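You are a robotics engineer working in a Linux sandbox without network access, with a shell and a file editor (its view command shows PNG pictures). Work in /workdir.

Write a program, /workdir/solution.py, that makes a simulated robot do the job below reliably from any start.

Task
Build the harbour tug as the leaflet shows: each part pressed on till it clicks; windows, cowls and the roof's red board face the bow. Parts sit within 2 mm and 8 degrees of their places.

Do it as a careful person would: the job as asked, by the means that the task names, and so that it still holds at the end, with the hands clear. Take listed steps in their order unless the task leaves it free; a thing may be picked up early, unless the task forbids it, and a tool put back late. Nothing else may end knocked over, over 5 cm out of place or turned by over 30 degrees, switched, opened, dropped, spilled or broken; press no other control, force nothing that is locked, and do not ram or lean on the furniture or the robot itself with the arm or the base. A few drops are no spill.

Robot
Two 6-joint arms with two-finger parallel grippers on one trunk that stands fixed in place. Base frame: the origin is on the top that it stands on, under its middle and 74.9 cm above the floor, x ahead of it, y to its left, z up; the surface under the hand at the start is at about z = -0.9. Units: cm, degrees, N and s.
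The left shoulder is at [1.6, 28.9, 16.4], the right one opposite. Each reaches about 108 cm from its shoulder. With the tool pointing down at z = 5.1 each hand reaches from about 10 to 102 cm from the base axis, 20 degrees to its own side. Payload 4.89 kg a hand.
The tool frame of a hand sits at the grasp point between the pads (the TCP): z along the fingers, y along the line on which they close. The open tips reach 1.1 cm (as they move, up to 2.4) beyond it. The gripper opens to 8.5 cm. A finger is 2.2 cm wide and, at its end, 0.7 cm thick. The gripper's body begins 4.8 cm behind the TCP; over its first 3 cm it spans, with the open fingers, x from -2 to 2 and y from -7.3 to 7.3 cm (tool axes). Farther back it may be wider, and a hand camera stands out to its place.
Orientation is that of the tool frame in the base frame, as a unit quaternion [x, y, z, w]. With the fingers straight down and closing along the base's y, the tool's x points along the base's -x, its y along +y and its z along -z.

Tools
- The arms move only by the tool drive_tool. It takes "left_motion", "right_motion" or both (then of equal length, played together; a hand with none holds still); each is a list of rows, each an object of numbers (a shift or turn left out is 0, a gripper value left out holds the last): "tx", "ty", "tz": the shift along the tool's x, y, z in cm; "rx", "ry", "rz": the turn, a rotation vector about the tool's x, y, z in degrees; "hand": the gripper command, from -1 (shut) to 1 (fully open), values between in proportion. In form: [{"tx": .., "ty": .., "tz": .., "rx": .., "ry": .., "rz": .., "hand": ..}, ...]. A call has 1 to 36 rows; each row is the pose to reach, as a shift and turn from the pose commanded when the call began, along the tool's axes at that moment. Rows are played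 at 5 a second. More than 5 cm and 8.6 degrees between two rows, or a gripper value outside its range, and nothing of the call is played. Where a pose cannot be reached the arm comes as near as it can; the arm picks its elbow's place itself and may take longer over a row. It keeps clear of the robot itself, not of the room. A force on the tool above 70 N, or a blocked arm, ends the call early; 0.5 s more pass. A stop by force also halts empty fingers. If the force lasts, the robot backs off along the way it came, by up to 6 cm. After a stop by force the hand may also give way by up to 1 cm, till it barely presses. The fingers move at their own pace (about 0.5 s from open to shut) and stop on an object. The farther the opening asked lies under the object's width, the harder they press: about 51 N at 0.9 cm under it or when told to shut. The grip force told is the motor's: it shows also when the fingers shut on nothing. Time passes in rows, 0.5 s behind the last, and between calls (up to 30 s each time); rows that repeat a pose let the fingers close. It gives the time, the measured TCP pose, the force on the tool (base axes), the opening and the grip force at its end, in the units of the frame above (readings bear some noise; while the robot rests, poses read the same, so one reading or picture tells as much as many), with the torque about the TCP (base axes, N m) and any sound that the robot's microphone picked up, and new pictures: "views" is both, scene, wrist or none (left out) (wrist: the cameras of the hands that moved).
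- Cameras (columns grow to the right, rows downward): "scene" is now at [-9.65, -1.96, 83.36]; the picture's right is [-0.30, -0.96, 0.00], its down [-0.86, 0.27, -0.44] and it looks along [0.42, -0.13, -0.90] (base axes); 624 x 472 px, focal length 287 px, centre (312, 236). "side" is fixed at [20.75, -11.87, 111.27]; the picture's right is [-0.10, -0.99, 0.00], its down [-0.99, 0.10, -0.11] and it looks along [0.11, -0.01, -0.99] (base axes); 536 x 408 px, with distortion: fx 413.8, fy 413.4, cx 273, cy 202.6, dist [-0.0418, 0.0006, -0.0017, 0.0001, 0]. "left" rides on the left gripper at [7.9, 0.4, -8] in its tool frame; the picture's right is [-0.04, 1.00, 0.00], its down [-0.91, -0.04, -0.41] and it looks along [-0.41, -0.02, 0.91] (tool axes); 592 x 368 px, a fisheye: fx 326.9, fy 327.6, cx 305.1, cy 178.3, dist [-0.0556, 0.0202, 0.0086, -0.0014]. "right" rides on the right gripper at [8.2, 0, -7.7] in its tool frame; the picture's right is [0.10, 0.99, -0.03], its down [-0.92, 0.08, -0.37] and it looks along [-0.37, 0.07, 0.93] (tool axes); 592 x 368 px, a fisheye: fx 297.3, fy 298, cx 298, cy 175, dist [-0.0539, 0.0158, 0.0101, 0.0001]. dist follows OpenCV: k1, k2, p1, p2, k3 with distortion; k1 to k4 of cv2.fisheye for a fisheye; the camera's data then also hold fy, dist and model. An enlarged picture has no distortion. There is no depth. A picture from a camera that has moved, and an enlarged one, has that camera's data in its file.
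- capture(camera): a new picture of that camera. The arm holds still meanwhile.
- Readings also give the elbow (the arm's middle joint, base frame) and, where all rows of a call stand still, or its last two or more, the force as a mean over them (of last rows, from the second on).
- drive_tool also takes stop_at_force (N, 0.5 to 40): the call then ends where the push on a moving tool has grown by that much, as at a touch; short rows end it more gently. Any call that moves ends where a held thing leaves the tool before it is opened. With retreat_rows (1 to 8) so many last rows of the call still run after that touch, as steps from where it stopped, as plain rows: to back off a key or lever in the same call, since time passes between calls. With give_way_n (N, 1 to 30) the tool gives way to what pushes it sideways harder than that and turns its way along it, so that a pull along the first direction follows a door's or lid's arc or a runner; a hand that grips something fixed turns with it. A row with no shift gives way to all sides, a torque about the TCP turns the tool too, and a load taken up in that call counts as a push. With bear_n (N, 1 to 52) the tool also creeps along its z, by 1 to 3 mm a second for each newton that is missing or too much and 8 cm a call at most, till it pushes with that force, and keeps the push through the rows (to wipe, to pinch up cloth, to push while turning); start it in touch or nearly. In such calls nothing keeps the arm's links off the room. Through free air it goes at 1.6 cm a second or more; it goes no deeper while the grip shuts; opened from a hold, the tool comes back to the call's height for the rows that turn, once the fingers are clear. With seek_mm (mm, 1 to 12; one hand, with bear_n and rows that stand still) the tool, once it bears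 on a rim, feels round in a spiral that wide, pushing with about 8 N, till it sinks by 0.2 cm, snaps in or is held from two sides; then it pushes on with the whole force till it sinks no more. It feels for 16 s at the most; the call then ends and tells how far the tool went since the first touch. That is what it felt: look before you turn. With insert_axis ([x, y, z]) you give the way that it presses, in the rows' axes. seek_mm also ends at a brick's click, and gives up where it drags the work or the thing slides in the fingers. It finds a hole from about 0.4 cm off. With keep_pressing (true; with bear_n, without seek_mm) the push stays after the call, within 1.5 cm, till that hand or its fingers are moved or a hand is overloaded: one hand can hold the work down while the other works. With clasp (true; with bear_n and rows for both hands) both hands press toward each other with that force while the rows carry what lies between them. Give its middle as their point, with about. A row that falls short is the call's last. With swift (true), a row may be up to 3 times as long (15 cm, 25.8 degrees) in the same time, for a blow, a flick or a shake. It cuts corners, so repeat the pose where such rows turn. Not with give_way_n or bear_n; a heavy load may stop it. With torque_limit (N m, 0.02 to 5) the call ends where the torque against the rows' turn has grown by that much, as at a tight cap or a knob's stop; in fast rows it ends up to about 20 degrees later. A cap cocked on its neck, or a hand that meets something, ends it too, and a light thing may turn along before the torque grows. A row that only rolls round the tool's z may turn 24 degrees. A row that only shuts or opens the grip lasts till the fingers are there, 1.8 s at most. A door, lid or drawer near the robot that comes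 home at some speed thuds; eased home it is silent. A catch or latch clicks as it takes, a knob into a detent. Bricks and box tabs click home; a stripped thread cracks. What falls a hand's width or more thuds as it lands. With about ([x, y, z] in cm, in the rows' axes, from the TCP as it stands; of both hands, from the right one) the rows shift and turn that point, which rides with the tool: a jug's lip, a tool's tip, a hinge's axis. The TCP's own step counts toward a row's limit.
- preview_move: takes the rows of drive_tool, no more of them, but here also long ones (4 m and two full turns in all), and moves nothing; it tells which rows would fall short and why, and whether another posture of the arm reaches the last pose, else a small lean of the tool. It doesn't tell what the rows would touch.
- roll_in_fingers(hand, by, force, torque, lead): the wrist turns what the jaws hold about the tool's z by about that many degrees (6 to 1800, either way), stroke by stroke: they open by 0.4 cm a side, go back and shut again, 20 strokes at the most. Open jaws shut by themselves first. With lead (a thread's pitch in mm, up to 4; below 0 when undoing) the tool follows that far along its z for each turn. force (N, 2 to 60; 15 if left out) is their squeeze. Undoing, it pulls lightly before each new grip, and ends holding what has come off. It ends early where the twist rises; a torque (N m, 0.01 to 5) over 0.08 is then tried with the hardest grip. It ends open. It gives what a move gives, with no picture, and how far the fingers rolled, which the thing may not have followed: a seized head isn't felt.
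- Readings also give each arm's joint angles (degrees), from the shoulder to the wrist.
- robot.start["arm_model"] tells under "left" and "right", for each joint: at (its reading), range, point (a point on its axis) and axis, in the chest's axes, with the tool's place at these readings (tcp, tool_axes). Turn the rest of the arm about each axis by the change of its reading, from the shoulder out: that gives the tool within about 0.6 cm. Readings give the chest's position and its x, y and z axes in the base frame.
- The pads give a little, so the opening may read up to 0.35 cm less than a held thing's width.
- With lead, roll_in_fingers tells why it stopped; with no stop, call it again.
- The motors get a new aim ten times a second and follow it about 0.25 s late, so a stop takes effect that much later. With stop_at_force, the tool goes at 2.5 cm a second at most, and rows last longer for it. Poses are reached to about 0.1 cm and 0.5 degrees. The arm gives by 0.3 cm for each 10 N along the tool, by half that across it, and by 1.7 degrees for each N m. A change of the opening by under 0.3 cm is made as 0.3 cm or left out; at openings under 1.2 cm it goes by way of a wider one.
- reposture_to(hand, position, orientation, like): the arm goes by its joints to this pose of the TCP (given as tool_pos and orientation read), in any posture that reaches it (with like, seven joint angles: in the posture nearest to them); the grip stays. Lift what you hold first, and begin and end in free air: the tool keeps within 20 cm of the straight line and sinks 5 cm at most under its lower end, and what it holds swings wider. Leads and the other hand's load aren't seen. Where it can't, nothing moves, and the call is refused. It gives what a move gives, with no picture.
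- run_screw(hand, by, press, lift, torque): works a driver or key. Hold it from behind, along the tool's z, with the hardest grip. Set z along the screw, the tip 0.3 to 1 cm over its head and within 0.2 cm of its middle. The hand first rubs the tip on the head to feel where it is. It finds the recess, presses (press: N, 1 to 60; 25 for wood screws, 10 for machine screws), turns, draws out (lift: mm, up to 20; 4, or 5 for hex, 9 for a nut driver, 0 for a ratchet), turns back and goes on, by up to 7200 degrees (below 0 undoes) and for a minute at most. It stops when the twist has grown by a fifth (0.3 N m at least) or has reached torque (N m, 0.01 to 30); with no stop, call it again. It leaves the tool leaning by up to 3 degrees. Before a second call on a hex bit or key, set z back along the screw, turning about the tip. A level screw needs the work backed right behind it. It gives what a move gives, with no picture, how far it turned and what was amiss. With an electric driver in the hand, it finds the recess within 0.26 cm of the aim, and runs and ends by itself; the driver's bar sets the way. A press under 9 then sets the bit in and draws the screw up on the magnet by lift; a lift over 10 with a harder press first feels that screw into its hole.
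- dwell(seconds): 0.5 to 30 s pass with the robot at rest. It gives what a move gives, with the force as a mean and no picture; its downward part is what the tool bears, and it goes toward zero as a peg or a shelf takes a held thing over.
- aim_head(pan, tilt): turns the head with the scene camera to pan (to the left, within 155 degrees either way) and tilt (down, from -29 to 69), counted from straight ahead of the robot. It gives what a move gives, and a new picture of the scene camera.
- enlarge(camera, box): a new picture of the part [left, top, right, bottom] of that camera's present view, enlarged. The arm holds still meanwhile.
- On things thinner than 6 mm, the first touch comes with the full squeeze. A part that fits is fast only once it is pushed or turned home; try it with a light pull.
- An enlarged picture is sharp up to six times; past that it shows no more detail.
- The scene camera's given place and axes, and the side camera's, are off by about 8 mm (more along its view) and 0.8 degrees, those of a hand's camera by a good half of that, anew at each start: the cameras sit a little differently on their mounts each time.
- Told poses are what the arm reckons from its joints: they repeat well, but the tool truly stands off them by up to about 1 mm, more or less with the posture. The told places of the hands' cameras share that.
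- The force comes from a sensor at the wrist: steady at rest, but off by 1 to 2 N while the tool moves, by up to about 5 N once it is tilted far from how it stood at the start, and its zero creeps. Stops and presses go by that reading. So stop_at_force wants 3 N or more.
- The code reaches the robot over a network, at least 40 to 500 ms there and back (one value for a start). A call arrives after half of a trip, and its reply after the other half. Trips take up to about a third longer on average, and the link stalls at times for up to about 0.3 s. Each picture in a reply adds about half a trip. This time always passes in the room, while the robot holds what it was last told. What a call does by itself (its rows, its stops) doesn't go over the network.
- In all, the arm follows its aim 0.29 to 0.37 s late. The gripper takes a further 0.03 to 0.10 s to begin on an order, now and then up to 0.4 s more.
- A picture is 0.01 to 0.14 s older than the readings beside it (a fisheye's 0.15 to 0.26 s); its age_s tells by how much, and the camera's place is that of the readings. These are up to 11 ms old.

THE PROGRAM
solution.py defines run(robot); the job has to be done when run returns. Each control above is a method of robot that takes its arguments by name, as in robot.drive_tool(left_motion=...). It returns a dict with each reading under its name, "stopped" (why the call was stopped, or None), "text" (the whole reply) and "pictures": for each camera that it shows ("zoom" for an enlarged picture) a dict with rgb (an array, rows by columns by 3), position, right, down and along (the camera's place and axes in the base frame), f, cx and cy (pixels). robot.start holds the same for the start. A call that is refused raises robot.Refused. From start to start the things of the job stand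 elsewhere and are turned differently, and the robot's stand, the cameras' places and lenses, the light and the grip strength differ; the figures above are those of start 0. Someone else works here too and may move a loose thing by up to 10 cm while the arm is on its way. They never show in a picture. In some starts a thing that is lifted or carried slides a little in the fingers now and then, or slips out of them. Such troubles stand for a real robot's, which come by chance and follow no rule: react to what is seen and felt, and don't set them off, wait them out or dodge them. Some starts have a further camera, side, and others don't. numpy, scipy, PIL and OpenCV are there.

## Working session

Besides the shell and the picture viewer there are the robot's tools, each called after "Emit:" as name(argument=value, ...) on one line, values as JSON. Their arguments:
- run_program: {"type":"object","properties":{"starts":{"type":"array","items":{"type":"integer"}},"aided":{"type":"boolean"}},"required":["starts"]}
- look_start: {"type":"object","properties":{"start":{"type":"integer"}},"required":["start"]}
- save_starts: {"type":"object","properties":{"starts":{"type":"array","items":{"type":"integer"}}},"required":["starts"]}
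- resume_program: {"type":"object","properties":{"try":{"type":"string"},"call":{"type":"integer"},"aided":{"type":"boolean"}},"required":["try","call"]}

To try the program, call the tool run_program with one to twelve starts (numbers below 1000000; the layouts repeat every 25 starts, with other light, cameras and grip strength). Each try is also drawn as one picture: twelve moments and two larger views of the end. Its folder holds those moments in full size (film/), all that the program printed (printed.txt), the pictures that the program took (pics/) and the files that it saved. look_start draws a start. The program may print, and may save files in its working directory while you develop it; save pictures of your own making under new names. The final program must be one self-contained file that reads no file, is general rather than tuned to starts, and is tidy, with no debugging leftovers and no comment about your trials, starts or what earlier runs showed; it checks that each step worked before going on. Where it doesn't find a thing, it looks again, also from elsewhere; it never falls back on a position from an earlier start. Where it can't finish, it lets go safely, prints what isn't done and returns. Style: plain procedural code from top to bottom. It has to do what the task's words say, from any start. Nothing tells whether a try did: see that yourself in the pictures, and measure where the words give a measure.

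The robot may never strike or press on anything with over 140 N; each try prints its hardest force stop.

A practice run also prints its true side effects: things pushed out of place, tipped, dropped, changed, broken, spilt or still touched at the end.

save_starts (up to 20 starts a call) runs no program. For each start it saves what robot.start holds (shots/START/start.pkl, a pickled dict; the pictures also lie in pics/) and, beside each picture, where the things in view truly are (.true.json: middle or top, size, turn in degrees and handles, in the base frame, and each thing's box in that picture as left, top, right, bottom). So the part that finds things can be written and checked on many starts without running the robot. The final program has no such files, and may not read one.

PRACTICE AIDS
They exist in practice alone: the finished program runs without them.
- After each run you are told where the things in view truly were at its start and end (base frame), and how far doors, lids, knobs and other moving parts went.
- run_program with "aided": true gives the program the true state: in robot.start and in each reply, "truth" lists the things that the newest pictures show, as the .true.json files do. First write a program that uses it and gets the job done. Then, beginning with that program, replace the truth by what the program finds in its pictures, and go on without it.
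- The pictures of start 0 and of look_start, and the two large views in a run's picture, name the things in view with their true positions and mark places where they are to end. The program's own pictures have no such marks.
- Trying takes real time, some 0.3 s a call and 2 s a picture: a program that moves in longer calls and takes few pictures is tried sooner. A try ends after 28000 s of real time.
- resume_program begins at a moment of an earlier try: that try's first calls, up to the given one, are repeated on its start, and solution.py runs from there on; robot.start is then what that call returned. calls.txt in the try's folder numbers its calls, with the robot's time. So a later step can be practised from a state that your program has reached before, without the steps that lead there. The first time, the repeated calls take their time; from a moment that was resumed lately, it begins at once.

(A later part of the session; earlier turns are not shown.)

```bash
cd /workdir && wc -l src/*.py && cat src/n_work.py
```

```text
    94 src/a_geom.py
    41 src/b_shapes.py
    88 src/c_kit.py
    54 src/d_model.py
   104 src/e_edges.py
   166 src/f_arm.py
    69 src/g_room.py
   234 src/h_move.py
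   257 src/i_look.py
   169 src/j_colour.py
   250 src/k_find.py
   124 src/l_stock.py
   249 src/m_grasp.py
   498 src/n_work.py
  2397 total
# ---------------------------------------------------------------- handling the parts

ON_PEG, DRAG = .38, 4
DARING = (0, .6, 1.2, 1.7)
PRESS_FORCES = (15, 20, 25, 30, 35, 41, 51)
PRESS_ASIDE = {'deckhouse': -1.18, 'cowl': -.9}
PROBES = np.array(list(product(np.linspace(-.5, .5, 41), np.linspace(-.35, .35, 29), [0])))


def approach(hand, goal, slow):
    """Moves straight to a pose, the last stretch slowly, and tells whether nothing was touched on the way."""
    way = tool(hand)[:3, 3] - goal[:3, 3]
    near = shift(min(slow, norm(way)) * unit(way)) @ goal
    return drive(hand, [*line(tool(hand), near, .45), *line(near, goal, .12), goal], stop_at_force=4)


def bear_down(hand, newtons, anchor):
    """Pushes straight down with a force. Under load the arm gives outward; this keeps the tool over an anchor pose."""
    outward = unit((anchor[:3, 3] - (BASE_X, SIDE[hand] * BASE_Y, 0)) * (1, 1, 0))
    give = .0052 * spot(turn(Z, SIDE[hand] * 16), outward)
    for _ in range(3):
        back = .7 * (anchor - tool(hand))[:3, 3] * (1, 1, 0) - give * (newtons - force(hand)[2])
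        drive(hand, shift(np.outer((.5, 1, 1), back)) @ tool(hand), bear_n=float(np.clip(newtons, 1, 52)),
              insert_axis=(-tool(hand)[2, :3]).tolist())
        if force(hand)[2] > .85 * newtons - 1.5:
            break


def sight_boat(view, cover):
    """The hull's pose as a close picture shows it, and the support for it."""
    return fit_edges(world.peg_model, world.hull, [view], (.12, .12, .04, 1e-4, 1e-4, .003), (.35, .13),
                     hand_cover(view) + cover + [(world.body_model, world.hull)])


def loose_part(kind, T):
    return Record(kind=kind, pose=T, middle=spot(T, world.kit[kind].middle), belief=1, merit=0, checked=False)


def let_go(slant=1):
    """Opens the fingers a little, unless they are empty, and draws back. The part is then loose where it was held."""
    held, T = world.held, tool(world.held.hand)
    part = loose_part(held.kind, T @ held.pose)
    world.held = None
    world.loose.append(part)
    if opening(held.hand) > EMPTY:
        drive(held.hand, [T], min(max(held.width, opening(held.hand)), opening(held.hand) + .2) + RELEASE_PLAY)
    slide(held.hand, backed(T, slant, held.depth), .6)
    return part


def take_hold(part, plan):
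    """Takes a last look at a part from just above, and grasps it. Gives the tool's pose there, and that from which it came."""
    hand, model = plan.hand, world.kit[part.kind]
    height = plan.depth if plan.slant else HOVER
    use(hand)
    travel(hand, joints_for(hand, backed(plan.source @ plan.grasp, plan.slant, height)), plan.width + plan.play)
    view = photograph(hand, part.middle, model.radius + 1)
    seen, support = fit_edges(model, part.pose, [view], (.15, .15, .04, .01, .01, .03), (.4, .2, .12),
                              hand_cover(view) + boat_cover() + box_cover(PLATES))
    if 0 < support < .42 or apart(spot(seen, model.middle), part.middle) > .6:
        raise Trouble(f'the {part.kind} is no longer where it was')
    goal = seen @ inv(part.pose) @ plan.source @ plan.grasp
    has_touched = not approach(hand, goal, .8)
    if not is_at(hand, goal, .27):
        slide(hand, backed(goal, plan.slant, height))
        raise NoHold(f'something is in the way of grasping the {part.kind}')
    if has_touched:
        slide(hand, shift(.1 * Z) @ tool(hand))
    drive(hand, [tool(hand)] * 2, 0)
    off = (inv(tool(hand)) @ goal)[:3, 3] * (1, 0, 1)
    world.held = Record(hand=hand, kind=part.kind, pose=shift(off) @ inv(plan.grasp), width=plan.width,
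                        depth=plan.depth, taken_at=goal)
    forget(part)
    if not EMPTY < opening(hand) < plan.width + .9:
        let_go(plan.slant)
        raise NoHold(f'the fingers did not close on the {part.kind}')
    return goal, backed(goal, plan.slant, height)


def pick_up(part, plan, is_seated=False):
    """Grasps a part and lifts it; off its seat, only with a light pull."""
    hand = plan.hand
    world.tried += [(hand, plan.source @ plan.grasp), (hand, plan.target @ plan.grasp)]
    goal, above = take_hold(part, plan)
    if is_seated and not any(slide(hand, shift(Z) @ goal, .08, stop_at_force=3) for _ in range(2)):
        slide(hand, goal, .1)
        let_go()
        raise Fast(f'the {part.kind} holds on its peg')
    if not slide(hand, above, .6):
        raise Trouble(f'the {part.kind} could not be lifted')


def carry_to(places):
    """Takes the held part to just above that one of the places where it can best be let go, and gives that place."""
    held = world.held
    grasp = Record(pose=inv(held.pose), width=held.width, depth=held.depth)
    costs = stance_costs(held.hand, held.kind, shift(.15 * Z) @ places, grasp, RELEASE_PLAY, [0, 1], obstacles())
    if not np.isfinite(costs.min()):
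        raise NoWay(f'the {held.kind} cannot be set down there as it is held')
    place = places[costs.argmin()]
    travel(held.hand, joints_for(held.hand, shift(HOVER * Z) @ place @ grasp.pose))
    return place


def lay_down(place):
    """Lowers the held part until something touches, and lets it go."""
    hand, goal = world.held.hand, place @ inv(world.held.pose)
    travel(hand, joints_for(hand, shift(HOVER * Z) @ goal))
    corners = carry(place, world.kit[world.held.kind].corners)
    drop = (corners[:, 2] - floor_height(corners)).min()
    approach(hand, shift(-(drop + .2) * Z) @ goal, 1.2)
    slide(hand, shift(.08 * Z) @ tool(hand))
    let_go()


def check_grip(view):
    """Corrects where the held part is believed to sit between the fingers."""
    held, model = world.held, world.kit[world.held.kind]
    own = Record(**{**vars(view), 'pose': inv(view.tool) @ view.pose})
    fingers = box_cover(finger_boxes(view.opening, view.opening))
    kept, support = fit_edges(model, held.pose, [own], (.05, .02, .05, .01, .02, .01), (.2, .1), fingers)
    slid, slid_support = fit_edges(model, held.pose, [own], (.4, .02, .4, .01, .15, .01), (.9, .5, .2, .1), fingers)
    if abs(opening(held.hand) + .1 - held.width) > .25 or max(support, slid_support) < .4:
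        raise Trouble(f'the {held.kind} does not sit well between the fingers')
    if slid_support > max(support + .15, .55):
        held.pose = slid
    else:
        middle = spot(held.pose, model.middle)
        across = unit(np.cross(Y, middle - own.pose[:3, 3]))
        held.pose = shift(across * (across @ (spot(kept, model.middle) - middle))) @ held.pose


def aim_at(seat, home):
    """Takes the held part over its seat, looks at both, and gives the pose in which the part is home."""
    hand, radius, has_tracked = world.held.hand, max(world.kit[seat.kind].radius + 3, 7), False
    travel(hand, joints_for(hand, shift(HOVER * Z) @ home @ inv(world.held.pose)))
    for _ in range(4):
        view = photograph(hand, home[:3, 3] + (HOVER / 2 + .5) * Z, radius)
        check_grip(view)
        if is_at(hand, shift(HOVER * Z) @ home @ inv(world.held.pose), .6):
            hull, support = sight_boat(view, [])
            seen = hull @ inv(world.hull) @ home
            is_near = norm((seen - home)[:3, 3]) < .3
            if support > .45 and is_near or has_tracked:
                return seen if support > .6 and is_near else home
            track_hull(hand)
            has_tracked = True
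        home = carry_to(seat_poses(seat))
    raise Trouble(f'the {seat.kind} keeps sliding between the fingers')


def touch_down(hand, goal, start):
    """Lowers the held part from a height over its goal till it bears, and gives the tool's place there."""
    over = [shift(height * Z) @ goal for height in np.arange(PEG + .35, start + .01, .45)[::-1]]
    lift = shift(max(over[0][2, 3] - tool(hand)[2, 3], 0) * Z) @ tool(hand)
    if drive(hand, [lift, lift, *over, over[-1]], stop_at_force=8):
        unloaded = force(hand)[2]
        if not drive(hand, shift(np.outer(np.arange(PEG + .35, -.4, -.1), Z)) @ goal, stop_at_force=4):
            bear_down(hand, unloaded + 5, tool(hand))
        place = tool(hand)[:3, 3]
        if force(hand)[2] > unloaded + 2.5:
            bear_down(hand, unloaded + 1.5, tool(hand))
        if place[2] > goal[2, 3] - .3:
            return place
    slide(hand, shift(HOVER * Z) @ goal, .6)
    raise Trouble(f'the peg for the {world.held.kind} is not where it seemed to be')


def next_probe(offsets, misses):
    """The offset that most likely finds the peg, given the misses so far. A lower miss was on the peg's chamfer."""
    odds = 1 / (1 + np.square(PROBES / (.2, .14, 1)).sum(1)) ** 3
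    top = np.median(misses[:, 2].tolist() + [PEG + .06])
    for miss in misses:
        near = np.exp(-(apart(offsets, miss) / .11) ** 4)
        odds *= 1.02 - near if miss[2] > top - .06 else .04 + np.exp(-np.square(apart(offsets, miss) / .05 - 2))
    return offsets[((cdist(offsets, offsets) < .06) @ odds).argmax()]


def set_on_peg(home):
    """Lowers the held part onto its peg. Where it lands on top of the peg, it is lifted and tried a little to the side."""
    hand, goal, tries = world.held.hand, home @ inv(world.held.pose), np.zeros((0, 3))
    closing = unit(goal[:3, 1] * (1, 1, 0))
    offsets = PROBES @ np.array([np.cross(closing, Z), closing, Z])
    while len(tries) < 22:
        place = touch_down(hand, shift(next_probe(offsets, tries)) @ goal, PEG + .35 if len(tries) else HOVER)
        tries = np.vstack([tries, place - goal[:3, 3]])
        lowest = tries[tries[:, 2].argmin()]
        if lowest[2] < max(ON_PEG, min(tries[:, 2].max() - .28, PEG)):
            if lowest[2] < tries[-1, 2]:
                touch_down(hand, shift(lowest * (1, 1, 0)) @ goal, PEG + .35)
            return
    slide(hand, shift(HOVER * Z) @ goal, .6)
    raise Trouble(f'the {world.held.kind} did not go on its peg')


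def hover_to_press(seat, first_hand, part):
    """Brings the shut finger tips over the part on a seat. Gives the hand, and its pose when they touch the part at home."""
    model, aside = world.kit[seat.kind], PRESS_ASIDE.get(seat.kind, 0) * world.scale * X
    top = aside + model.skin[np.abs(model.skin - aside)[:, :2].max(1) < 1, 2].max() * Z
    step = 180 if seat.kind in PRESS_ASIDE else 90 if KIT[seat.kind][2] else 30
    T = world.hull @ seat.pose @ shift(top + tip_reach(0) * Z) @ turn(Z, np.arange(0, 360, step)) @ DOWN
    load, fixed, stances = hand_boxes(0, 0), np.concatenate([obstacles(part), world.hull @ seat.pose @ part_boxes(seat.kind)]), []
    for hand in SIDE:
        gaps = np.min([clearance(hand, joints_for(hand, shift(up * Z) @ T), load, fixed, .4) for up in (.4, 2.5, HOVER)], 0)
        costs = np.abs(joints_for(hand, T) - joints(hand)).max(1) / 100 - 10 * gaps + 2 * (hand != first_hand)
        stances += [(cost, hand, U) for cost, U in zip(costs[gaps > .1], T[gaps > .1])]
    if not stances:
        raise NoWay(f'the {seat.kind} cannot be reached from above')
    _, hand, T = min(stances, key=lambda stance: stance[0])
    use(hand)
    travel(hand, joints_for(hand, shift(3 * Z) @ T), 0)
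    return hand, T


def push_till_click(hand, limit):
    """Pushes down harder and harder, up to a limit, till a click is heard. Gives the last force."""
    anchor, clicks = tool(hand), world.clicks
    for newtons in PRESS_FORCES:
        bear_down(hand, newtons, anchor)
        if world.clicks > clicks or newtons >= limit:
            break
    bear_down(hand, 4, anchor)
    return newtons


def press_home(seat, hand, limit, part=None):
    """Feels whether a part stands on its peg and, if so, presses on it. Gives its height over the seat after that."""
    model = world.kit[seat.kind]
    for has_tracked in (False, True):
        hand, T = hover_to_press(seat, hand, part)
        standing = shift(.15 * Z) @ world.hull @ seat.pose
        view = photograph(hand, spot(standing, model.middle), model.radius + 3)
        hull, support = sight_boat(view, [] if seat.filled else [(model, standing)])
        moved = (hull @ inv(world.hull) @ standing - standing)[:3, 3] * (1, 1, 0)
        if support > .5 and norm(moved) < .15 or has_tracked:
            break
        track_hull(hand)
    if not approach(hand, shift(-.45 * Z) @ T, 1.4):
        bear_down(hand, 4, tool(hand))
        if tool(hand)[2, 3] - T[2, 3] < ON_PEG + .08:
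            seat.newtons = push_till_click(hand, limit)
    height = tool(hand)[2, 3] - T[2, 3]
    slide(hand, shift(HOVER * Z) @ T)
    return height


def push_in_grip(seat, limit):
    """Grasps a fitted part and pushes it down."""
    part, clicks, seat.filled = loose_part(seat.kind, world.hull @ seat.pose), world.clicks, False
    world.loose.append(part)
    try:
        plan = plan_hold(part)
        take_hold(part, plan)
        if world.clicks == clicks:
            push_till_click(plan.hand, limit)
        part = let_go()
    finally:
        forget(part)
        seat.filled = True


def push_again(seat, hand, limit):
    """Pushes on a fitted part itself, since a push through the parts on top of it seldom makes it click."""
    try:
        seat.filled = bool(abs(press_home(seat, hand, limit)) < .35)
    except NoWay:
        push_in_grip(seat, limit)
    model_boat()


def clicks_owed():
    """How many more clicks it takes for all the fitted parts to be fast."""
    return world.pops + sum(seat.filled for seat in world.seats) - world.clicks


def mend(latest, hand):
    """After a fitted part was heard to come loose, pushes on one part after the other till it clicks.

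    A push on the latest part can lever loose those under it, so they come first. Each gets about the force that it
    took before; if that does not do, all the force. A part that is gone from its seat has to be fitted anew.
    """
    stack, clicks = [latest], world.clicks
    while stack[0].base:
        stack.insert(0, stack[0].base)
    others = [seat for seat in world.seats if seat.filled and all(seat is not other for other in stack)]
    for extra, seat in product((5, 50), stack + sorted(others, key=lambda seat: norm(seat.pose - latest.pose))):
        try:
            push_again(seat, hand, seat.newtons + extra)
        except Trouble as trouble:
            print(f'Going on: {trouble}.')
        if world.clicks > clicks or not seat.filled:
            return
    world.missing_clicks += clicks_owed()
    world.clicks += clicks_owed()


def recover():
    """After a mishap, looks for what was dropped, or lays down what is still held."""
    held, dropped, world.dropped = world.held, world.dropped, None
    if dropped:
        T, world.hints = tool(dropped.hand), []
        slide(dropped.hand, shift(2 * Z) @ T)
        scan(T[:3, 3] * (1, 1, 0))
    if not held:
        return
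    model, source = world.kit[held.kind], held.taken_at @ held.pose
    base = np.r_[spot(source, model.middle)[:2], carry(source, model.corners)[:, 2].min() - 1]
    places = [shift(point) @ turn(Z, yaw) @ shift(-base) @ source
              for point in free_spots(held.kind, base, None) for yaw in range(0, 360, 30)]
    lay_down(carry_to(np.array(places)))


def plan_drag(part):
    """The hand, its pose on top of a part, and the way on which it can draw the part to a freer place nearby."""
    skin, fixed = carry(part.pose, world.kit[part.kind].skin), obstacles(part)
    walls = fixed[carry(fixed, CORNERS)[..., 2].max(1) > skin[:, 2].min() + .4]
    top = np.r_[part.middle[:2], skin[apart(skin, part.middle) < 1.2, 2].max()]
    crest = skin[np.abs(skin[:, 2] - top[2]) < .1] - top
    choices = product(range(0, 360, 15), range(-60, 61, 20), (0, 20, 32, 43, 52, 60), range(0, 360, 90), (0, .8))
    bearings, veers, leans, rolls, offsets = np.transpose(list(choices))
    ways, T = DRAG * turn(Z, bearings)[:, :3, 0], turn(Z, bearings + veers) @ turn(Y, leans) @ turn(Z, rolls) @ DOWN
    lowest = tip_reach(0) * Z - np.sign(T[:, 2, :3].round(2)) * (PAD_HALF, .7, 0)
    T = shift(top + offsets[:, None] * crest[(ways @ crest.T).argmax(1)]) @ T @ shift(-lowest)
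    merit = sum(point_gaps(part.middle + share * ways, walls).min(1, initial=DRAG) for share in (.3, .6, 1)) - offsets - leans / 60
    merit += np.minimum(apart(part.middle + ways, (BASE_X, np.sign(part.middle[1]) * BASE_Y, 0)), 22)
    for world.daring, hand in product(DARING, nearer_first(part.middle)):
        k = np.flatnonzero(merit > merit.max() - 3)
        for step in (0 * ways, ways / 2, ways, 0 * ways + 2 * Z, ways + 2 * Z):
            k = k[clearance(hand, joints_for(hand, shift(step) @ T)[k], hand_boxes(0, 0), fixed, .2) > .05]
        if len(k):
            best = k[(merit[k] + .5 * RANDOM.random(len(k))).argmax()]
            return hand, T[best], ways[best]
    return None


def drag_clear(part):
    """Draws a part away from what it lies against, under the shut finger tips, and tells whether that was possible."""
    plan = world.drags < 4 and plan_drag(part)
    if not plan:
        return False
    hand, T, way = plan
    world.drags += 1
    use(hand)
    travel(hand, joints_for(hand, shift(2 * Z) @ T), 0)
    newtons = float(max(force(hand)[2] + 4, 1))
    if not approach(hand, shift(-.5 * Z) @ T, 1.4):
        drive(hand, line(tool(hand), shift(way) @ tool(hand), .25), bear_n=newtons, insert_axis=(-T[2, :3]).tolist(),
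              stop_at_force=12)
    slide(hand, shift((T[2, 3] + 2 - tool(hand)[2, 3]) * Z) @ tool(hand))
    forget(part)
    world.loose.append(loose_part(part.kind, shift(.6 * way) @ part.pose))
    return True


def plan_in_need(part, seat):
    """A way to lay a part down elsewhere, with no weaker a bite and no nearer to the robot's body than it has to be."""
    for least_bite, world.daring, askew in product((FIRM_BITE, WEAK_BITE), DARING, (False, True)):
        plan = plan_detour(part, seat, least_bite, askew)
        if plan:
            return plan
    return None


def relay(part, seat):
    """Lays a part down in a better place and way. One that cannot be grasped well is drawn clear instead.

    Failing that, a poorer grasp has to do, or the arm beside the part makes room for the other one.
    """
    near, plan = nearer_hand(part.middle), plan_detour(part, seat, FIRM_BITE, False)
    if not plan and drag_clear(part):
        return
    plan = plan or plan_in_need(part, seat)
    is_cramped = not plan
    if is_cramped:
        world.daring = 0
        park(near, part.middle)
        plan = plan_in_need(part, seat)
    if plan:
        pick_up(part, plan)
        lay_down(plan.target)
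    if is_cramped:
        park(near)
    if not plan:
        world.dead_ends += 1
        raise (Trouble if world.dead_ends < 3 else GiveUp)(f'there is no way to grasp the {seat.kind}')


def fill(seat):
    """Fits a part to a seat. One that cannot be taken there in one grasp is first laid down in a better way."""
    presses, misses, clicks, is_in_doubt = 0, 0, world.clicks, False
    world.tried, world.drags, world.dead_ends = [], 0, 0
    for _ in range(24):
        try:
            recover()
            world.daring = 0
            if is_in_doubt:
                scan(spot(world.hull, seat.pose[:3, 3]))
            part, is_in_doubt = locate(seat), False
            hand, is_seated = nearer_hand(part.middle), is_on_seat(part, seat)
            if misses > 1 and not is_seated and drag_clear(part):
                misses = 0
                continue
            if presses > 1 or not is_seated:
                plan, presses = plan_fitting(part, seat), 0
                if not plan:
                    relay(part, seat)
                    continue
                pick_up(part, plan, is_seated)
                clicks = world.clicks
                set_on_peg(aim_at(seat, plan.target))
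                part, hand = let_go(), plan.hand
            presses += 1
            height = press_home(seat, hand, 0 if world.clicks > clicks else PRESS_FORCES[-1], part)
            if abs(height) > .35 or world.clicks <= clicks:
                raise Trouble(f'the {seat.kind} has not clicked home')
            forget(part)
            seat.filled = True
            model_boat()
            return hand
        except Fast:
            world.clicks = max(world.clicks, clicks + 1)
        except Trouble as trouble:
            print(f'Trying again: {trouble}.')
            misses, is_in_doubt = misses + isinstance(trouble, NoHold), world.held is not None
    raise GiveUp(f'the {seat.kind} could not be fitted')


# ---------------------------------------------------------------- the job

def persist(step, *arguments):
    """Takes a step, and again if it goes wrong."""
    for _ in range(2):
        try:
            return step(*arguments)
        except Trouble as trouble:
            print(f'Trying again: {trouble}.')
    return step(*arguments)


def start_up(robot):
    """Finds the hull, from it the bench, and the true places of the cameras. Till then, the arms keep well away from all."""
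    vars(world).update(robot=robot, reading=robot.start, rest={}, trail={hand: [] for hand in SIDE}, daring=0, lenience=1,
                       held=None, dropped=None, loose=[], hints=[], seats=[], clicks=0, pops=0, missing_clicks=0,
                       grey={}, tints=dict(TINTS), scale=.98, hull=shift((32, 0, 4)) @ turn(Z, -90))
    world.mount = {hand: inv(tool(hand)) @ camera_pose(robot.start['pictures'][hand]) for hand in SIDE}
    world.mount_error = {hand: np.eye(4) for hand in SIDE}
    world.room = {'bench': shift((30, 0, 4)) @ bench_boxes(12), 'clutter': box([(0, -70, -2)], [(70, 70, 9)]),
                  'leaflet': leaflet_boxes(np.array([49., 40, 0]), np.array([49., -42, 0]))}
    model_boat()
    draw_back()
    world.hull = persist(find_hull, 'left')
    place_bench()
    for hand in SIDE:
        persist(park, hand)
    persist(calibrate)
    place_bench()
    build_kit()
    world.seats = list_seats()


def place_bench():
    """Lays out the room around the hull, with ample space for the things that are not yet mapped."""
    bench = world.bench = shift(world.hull[:3, 3]) @ turn(Z, np.degrees(np.arctan(world.hull[1, 1] / world.hull[0, 1])))
    world.room.update(bench=bench @ bench_boxes(0), clutter=bench @ box([(-30, 42, -5)], [(40, 80, 4)]),
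                      leaflet=bench @ leaflet_boxes(np.array([20., 28, -5]), np.array([20., -29, -5])))


def build():
    """Fills the seats in the leaflet's order, and sees to it after each that all the parts are still fast."""
    for _ in range(2 * len(world.seats)):
        seat = next((seat for seat in world.seats if not seat.filled), None)
        if not seat:
            return
        hand = fill(seat)
        for _ in range(6):
            if clicks_owed() > 0:
                mend(seat, hand)
    raise GiveUp('the parts keep coming off')


def run(robot):
    """Builds the tug, and ends with both hands empty and clear of it."""
    try:
        start_up(robot)
        persist(survey, 0)
        build()
        if world.missing_clicks + clicks_owed() > 0:
            print('Not finished: all parts are on, but one that came loose has not clicked home again.')
        else:
            print('The tug is built.')
    except (GiveUp, Trouble, robot.Refused) as reason:
        missing = [seat.kind for seat in world.seats if not seat.filled]
        print(f'Not finished: {reason}. Not fitted: {", ".join(missing) or "all parts"}.')
    for step in [recover], [use, 'left'], [use, 'right']:
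        try:
            persist(*step)
        except (Trouble, robot.Refused) as reason:
            print(f'The hands could not be cleared: {reason}.')
```

```bash
cd /workdir && cat src/m_grasp.py
```

```text
# ---------------------------------------------------------------- choosing grasps
# A grasp is the tool's pose in the part's frame. Its bite is how far inside their edges the pads touch the part.

HOVER, RELEASE_PLAY, DEAD_END = 4.5, .6, 30
FIRM_BITE, WEAK_BITE = .36, .22


def grip_faces(model, count, axis):
    """Per width at which the jaws can close along an axis, the points at which they touch the part."""
    faces = {}
    for number in np.argsort(-model.bounds[:count, 1, axis]):
        (colour, corners), planes = model.solids[number], np.split(model.planes, model.first_plane[1:])[number]
        corners = corners[corners[:, axis] > corners[:, axis].max() - .005]
        low, high = corners.min(0), corners.max(0)
        points = np.array(list(product(*(np.linspace(a, b, int(min((b - a) / .07, 24)) + 1) for a, b in zip(low, high)))))
        points = points[(points @ planes[:, :3].T + planes[:, 3]).max(1) < .008]
        opposite = (points * (1 - 2 * np.eye(3)[axis])) @ model.planes[:, :3].T + model.planes[:, 3]
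        is_backed = (colour != 'peg') & (np.maximum.reduceat(opposite, model.first_plane, axis=1).min(1) < .05)
        points, span = points[is_backed | (axis == 2)], high[axis] * (1 if axis == 2 else 2)
        if len(points) and np.ptp(points, axis=0).max() > .3 and .54 < span < 6.6:
            width = next((w for w in faces if w - span < .12), span)
            faces[width] = np.vstack([faces.get(width, points[:0]), points])
    return faces


@lru_cache(maxsize=1)
def grasps_for(kind):
    """All grasps that hold a part: their widths, costs and points of touch, and how far the open hand has to draw back."""
    model, found = world.kit[kind], []
    for axis in (1, 0, 2) if KIT[kind][2] else (1, 2):
        for (width, contact), pitch in product(grip_faces(model, len(KIT[kind][0]), axis).items(), np.arange(0, 360, 7.5)):
            frame = (turn(Z, 90), np.eye(4), shift(width / 2 * Z) @ turn(X, 90))[axis] @ turn(Y, pitch)
            (u, _, v), (su, sy, sv) = carry(inv(frame), contact).T, carry(inv(frame), model.skin).T
            sides = (u.max() + u.min()) / 2 + np.linspace(-1, 1, 15) * (np.ptp(u) / 2 + .8)
            tips = np.arange(v.min() + .3, v.max() + 1.6, .08)
            aside, behind = np.abs(u - sides[:, None]), tips[:, None] - v
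            hold, touch = 0, np.inf
            for margin in (.05, .22, .45):
                across, along = aside < PAD_HALF - margin, (behind > margin) & (behind < PAD_LENGTH - 1)
                n, mu, mv, square = ((across * w) @ along.T for w in (1., u, v, u * u + v * v))
                mu, mv, square = np.array([mu, mv, square]) / np.maximum(n, 1)
                hold += (n > 1) * (.3 + np.sqrt(np.clip(square - mu * mu - mv * mv, 0, .5))) / 3
                touch = np.where(n > 2, [mu, 0 * mu, mv], touch)
            bite = np.minimum(PAD_HALF - np.abs(touch[0] - sides[:, None]), tips - touch[2])
            aside, behind, wide = np.abs(su - sides[:, None]), tips[:, None] - sv, np.abs(sy) > width / 2 + .05
            blocked = sum(np.float32((aside < a) & which) @ np.float32(behind > b).T for a, b, which in
                          ((PAD_HALF + .12, -.12, wide), (2.3, PAD_LENGTH - .4, wide), (2.6, 6.6, True), (11, 9, True)))
            i, j = np.nonzero((bite > WEAK_BITE) & (blocked == 0))
            G = frame @ shift(np.c_[sides[i], 0 * i, tips[j] - tip_reach(width)])
            points = carry(frame, touch[:, i, j].T)
            cost = -3 * hold[i, j] + .3 * apart(points, 0) + .25 * np.abs(touch[0, i, j] - sides[i]) + .03 * (tips[j] - v.min())
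            cost += .03 * width + 2 * (width < 1.12) + 2 * (axis == 2) + 3 * (width > 3) * (hold[i, j] < .5)
            cost += 12 * np.maximum(.45 - bite[i, j], 0)
            depth = np.minimum(tips[j] - sv.min(), HOVER) + .7
            found += [(G @ turn(Z, flip), np.full(len(G), width), cost, points, depth) for flip in (0, 180)]
    return Record(**dict(zip(('pose', 'width', 'cost', 'touch', 'depth'), map(np.concatenate, zip(*found)))))


def bites(kind, errors):
    """For each error in a part's pose and each grasp, the bite that is left."""
    grasps = grasps_for(kind)
    pads = grasps.touch + np.multiply.outer((.5, -.5), grasps.width[:, None] * grasps.pose[:, :3, 1])
    pads = np.einsum('...ni,nij->...nj', carry(errors, pads[:, None]) - grasps.pose[:, :3, 3], grasps.pose[:, :3, :3])
    return np.minimum(PAD_HALF - np.abs(pads[..., 0]), tip_reach(grasps.width) - pads[..., 2]).min(0)


def like_poses(kind, T):
    """The poses in which a part looks and fits just as it does in this one."""
    symmetry = KIT[kind][2]
    if symmetry:
        return T @ turn(Z, np.arange(0, 360, 360 / symmetry))
    rolls = np.arange(0, 360, 15) if abs(T[2, 2]) > .85 else np.array([0, -10, 10, -22, 22])
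    return T @ turn(Z, np.degrees(np.arctan2(T[2, 1], T[2, 0])) + rolls)


def tip_drop(up, width):
    """How far the lowest corner of the fingers lies under the grasp point; up is given in the tool's axes."""
    return PAD_HALF * np.abs(up[..., 0]) + (width / 2 + .78) * np.abs(up[..., 1]) - tip_reach(width) * up[..., 2]


def lean_costs(kind, places, floors):
    """For each place and each grasp, the cost of the hand's lean; endless where it would go through the floor."""
    grasps = grasps_for(kind)
    up = np.einsum('vi,nij->vnj', np.float32(places[:, 2]), np.float32(grasps.pose))
    clear = (up[..., 3] - tip_drop(up, np.float32(grasps.width)) > np.reshape(floors, (-1, 1)) + .07) & (up[..., 2] < -.15)
    clear &= up[..., 3] + 10.4 * up[..., 0] - 7 * up[..., 2] > world.board[2, 3]
    return np.where(clear, 2 * np.square(1 + up[..., 2]) + .8 * np.abs(up[..., 0]) + 2 * np.abs(up[..., 1]), np.inf)


def backed(T, slant, distance):
    """A tool pose drawn back: straight up without slant, along the tool with a slant of 1."""
    return shift(np.asarray(distance)[..., None] * unit((1 - slant) * Z - slant * T[..., :3, 2])) @ T


def stance_costs(hand, kind, places, grasps, play, slants, fixed):
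    """The cost of holding a part at each place with the grasp given for it, coming and going at the given slants."""
    T = places @ grasps.pose
    widths, depths = np.broadcast_to(grasps.width, len(T)), np.broadcast_to(grasps.depth, len(T))
    q = joints_for(hand, T)
    limits = np.minimum(q - JOINT_RANGE[:, 0], JOINT_RANGE[:, 1] - q).min(1)
    costs = np.maximum(1 - limits / 15, 0) + ((q[:, 4] - 90) / 75) ** 4 + np.maximum(1 - q[:, 2] / 50, 0)
    costs += sum(1.5 * np.exp(-np.square((T - U) / (.5, .5, .5, 3)).sum((1, 2))) for other, U in world.tried if other == hand)
    costs = np.where(limits > 2, costs, np.inf)
    ways = [T] + [backed(T, slant, share * (depths if slant else HOVER)) for share in (1, .3) for slant in slants]
    room = .7 if places[0, 2, 3] > world.hull[2, 3] - .5 else .35
    for width, way in product(np.unique(widths), ways):
        k = np.flatnonzero((widths == width) & np.isfinite(costs))
        if len(k):
            along = joints_for(hand, way[k])
            load = np.concatenate([finger_boxes(width, width + play), grown(PALM, .3)])
            gaps = clearance(hand, along, load, fixed, room)
            own = box_gaps(inv(places[k]) @ way[k], finger_boxes(width + play, width + play), part_boxes(kind), .1)
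            free = (gaps > .06) & (own > .05) & (np.abs(along - q[k]).max(1) < 30)
            costs[k] += np.where(free, 2 * np.square(room - gaps), np.inf)
    return costs


def try_stances(hand, kind, places, costs, play, slants, fixed, count):
    """Adds the stance's cost to a choice of the cheaper pairs of place and grasp, and rules out all the others."""
    place, grasp = np.nonzero(np.isfinite(costs))
    rank = np.argsort(np.argsort(costs[place, grasp]))
    k = np.argsort((rank + 30) * RANDOM.random(len(rank)))[:4 * count]
    tried = np.full_like(costs, np.inf)
    if len(k):
        k = k[np.isfinite(joints_for(hand, places[place[k]] @ grasps_for(kind).pose[grasp[k]])[:, 0])][:count]
    if len(k):
        place, grasp = place[k], grasp[k]
        chosen = Record(**{name: values[grasp] for name, values in vars(grasps_for(kind)).items()})
        tried[place, grasp] = costs[place, grasp] + stance_costs(hand, kind, places[place], chosen, play, slants, fixed)
    return tried


def plan_transfer(part, targets, floor, least_bite, target_costs=0, askew=False):
    """The best way to take a loose part to one of the target poses in one grasp, if there is any.

    With askew, the jaws need not be square to the part, and turn it as they close.
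    """
    kind, grasps, fixed = part.kind, grasps_for(part.kind), obstacles(part)
    sources = like_poses(kind, part.pose)[:1 if KIT[kind][2] else None]
    errors, rounds = np.eye(4)[None], [(1.2, 0, 600), (.55, 0, 2000), (.55, .75, 2000)]
    if askew:
        leans = [turn(turn(Z, bearing)[:3, 0], 13) for bearing in range(0, 360, 60)] + [np.eye(4)]
        skews = shift(part.middle) @ np.concatenate(turn(Z, [[0], [-20], [20]]) @ np.array(leans)) @ shift(-part.middle)
        sources, errors = skews @ sources[0], inv(skews @ sources[0]) @ sources[0]
        rounds = [(1.8, 0, 2500), (1.8, .75, 2500)]
    taking = lean_costs(kind, sources, carry(part.pose, world.kit[kind].corners)[:, 2].min())
    taking += np.where(bites(kind, errors) > least_bite, 0, np.inf)
    putting = lean_costs(kind, targets, floor) + np.float32(np.reshape(target_costs, (-1, 1)))
    least = putting.min(0)
    taking += grasps.cost + least
    putting -= np.where(np.isfinite(least), least, 0)
    for play, slant, count in rounds:
        plans = []
        for hand in SIDE:
            take = try_stances(hand, kind, sources, taking, play, [slant], fixed, count)
            put = try_stances(hand, kind, targets, putting + take.min(0), RELEASE_PLAY, [0, 1], fixed, count)
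            target, k = np.unravel_index(put.argmin(), put.shape)
            if np.isfinite(put.min()):
                plans.append(Record(hand=hand, source=sources[take[:, k].argmin()], target=targets[target], play=play,
                                    slant=slant, grasp=grasps.pose[k], width=grasps.width[k], depth=grasps.depth[k],
                                    cost=put.min() + .03 * max(5 - SIDE[hand] * part.middle[1], 0)))
        if plans:
            return min(plans, key=lambda plan: plan.cost)
    return None


def seat_poses(seat):
    return like_poses(seat.kind, world.hull @ seat.pose)


def plan_fitting(part, seat):
    """The way to take a part straight to its seat, unless it is much better to lay it down elsewhere first."""
    targets, floor = seat_poses(seat), (world.hull @ seat.pose)[2, 3]
    plan = plan_transfer(part, targets, floor, FIRM_BITE) or plan_transfer(part, targets, floor, WEAK_BITE)
    detour = plan and plan.cost > 4 and plan_detour(part, seat, FIRM_BITE, False)
    return None if detour and detour.cost < plan.cost - 3 else plan


def plan_hold(part):
    """The best way to grasp a part where it stands, coming along the fingers."""
    grasps, sources, plans = grasps_for(part.kind), like_poses(part.kind, part.pose), []
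    taking = lean_costs(part.kind, sources, part.pose[2, 3]) + grasps.cost
    for hand in SIDE:
        costs = try_stances(hand, part.kind, sources, taking, RELEASE_PLAY, [1], obstacles(part), 4000)
        source, k = np.unravel_index(costs.argmin(), costs.shape)
        plans.append(Record(hand=hand, source=sources[source], play=RELEASE_PLAY, slant=1,
                            grasp=grasps.pose[k], width=grasps.width[k], depth=grasps.depth[k], cost=costs.min()))
    if all(np.isinf(plan.cost) for plan in plans):
        raise NoWay(f'the {part.kind} cannot be grasped')
    return min(plans, key=lambda plan: plan.cost)


def free_spots(kind, near, without):
    """Level places with room around them, the best first."""
    spots = carry(world.bench, np.array(list(product(range(-16, 20, 2), range(-40, 41, 2), [0.]))))
    ring = carry(turn(Z, np.arange(0, 360, 45)), (world.kit[kind].radius + 1) * X[None])
    floors = floor_height((spots + ring).reshape(-1, 3)).reshape(8, -1)
    spots[:, 2] = floors[0]
    fixed = obstacles(without)
    fixed = fixed[(carry(fixed, CORNERS)[..., 2].max(1) > carry(world.board, CORNERS)[:, 2].max() + .05)]
    room = point_gaps(spots + .5 * Z, np.concatenate([fixed, PLATES, TRUNK])).min(1) - world.kit[kind].radius
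    merit = np.where((np.ptp(floors, axis=0) < .01) & (room > 1), np.minimum(room, 7) - .05 * apart(spots, near), -np.inf)
    best = []
    while len(best) < 4 and np.isfinite(merit.max()):
        best.append(spots[merit.argmax()])
        merit[apart(spots, best[-1]) < 12] = -np.inf
    return best


def onward_costs(part, places, floor, seat):
    """For each place, the cost of taking the part from there to its seat."""
    kind, fixed, targets = part.kind, obstacles(part), seat_poses(seat)
    taking = lean_costs(kind, places[:1], floor) + grasps_for(kind).cost
    putting = lean_costs(kind, targets, (world.hull @ seat.pose)[2, 3]) + np.float32(taking)
    costs = []
    for hand in SIDE:
        put = try_stances(hand, kind, targets, putting, RELEASE_PLAY, [0, 1], fixed, 300).min(0)
        costs.append(try_stances(hand, kind, places, np.tile(put, (len(places), 1)), 1.2, [0], fixed, 300).min(1))
    return np.min(costs, axis=0)


def plan_detour(part, seat, least_bite, askew):
    """A way to lay a part down elsewhere, so that it can be grasped anew for its seat."""
    model, plans, yaws = world.kit[part.kind], [], turn(Z, np.arange(0, 360, 45))
    rests = [like_poses(part.kind, rest)[0] for rest in model.rests if rest[2, 2] > -.5]
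    bottom = np.r_[part.middle[:2], carry(part.pose, model.corners)[:, 2].min()]
    rests.append(shift(Z - bottom) @ like_poses(part.kind, part.pose)[0])
    doubts = .5 * spot(np.array(rests), model.middle)[:, 2:]
    doubts[-1] += 3
    for point in free_spots(part.kind, part.middle, part):
        places = shift(point) @ yaws @ np.array(rests)[:, None]
        costs = np.minimum([onward_costs(part, turns, point[2], seat) for turns in places], DEAD_END) + doubts
        targets = shift(.15 * Z) @ np.concatenate(places)
        plans += filter(None, [plan_transfer(part, targets, point[2], least_bite, costs, askew)])
        if plans and plans[-1].cost < DEAD_END / 2:
            break
    return min(plans, key=lambda plan: plan.cost, default=None)


def list_seats():
    """The leaflet's places in the hull's frame, in the order of building."""
    seats, bases = [], {'hull': None}
    for kind, base, offset in sum(LEAFLET, []):
        under = bases[base].pose if bases[base] else np.eye(4)
        seats.append(Record(kind=kind, pose=under @ shift(np.multiply(offset, world.scale)), base=bases[base], filled=False))
        bases[kind] = seats[-1]
    return seats
```

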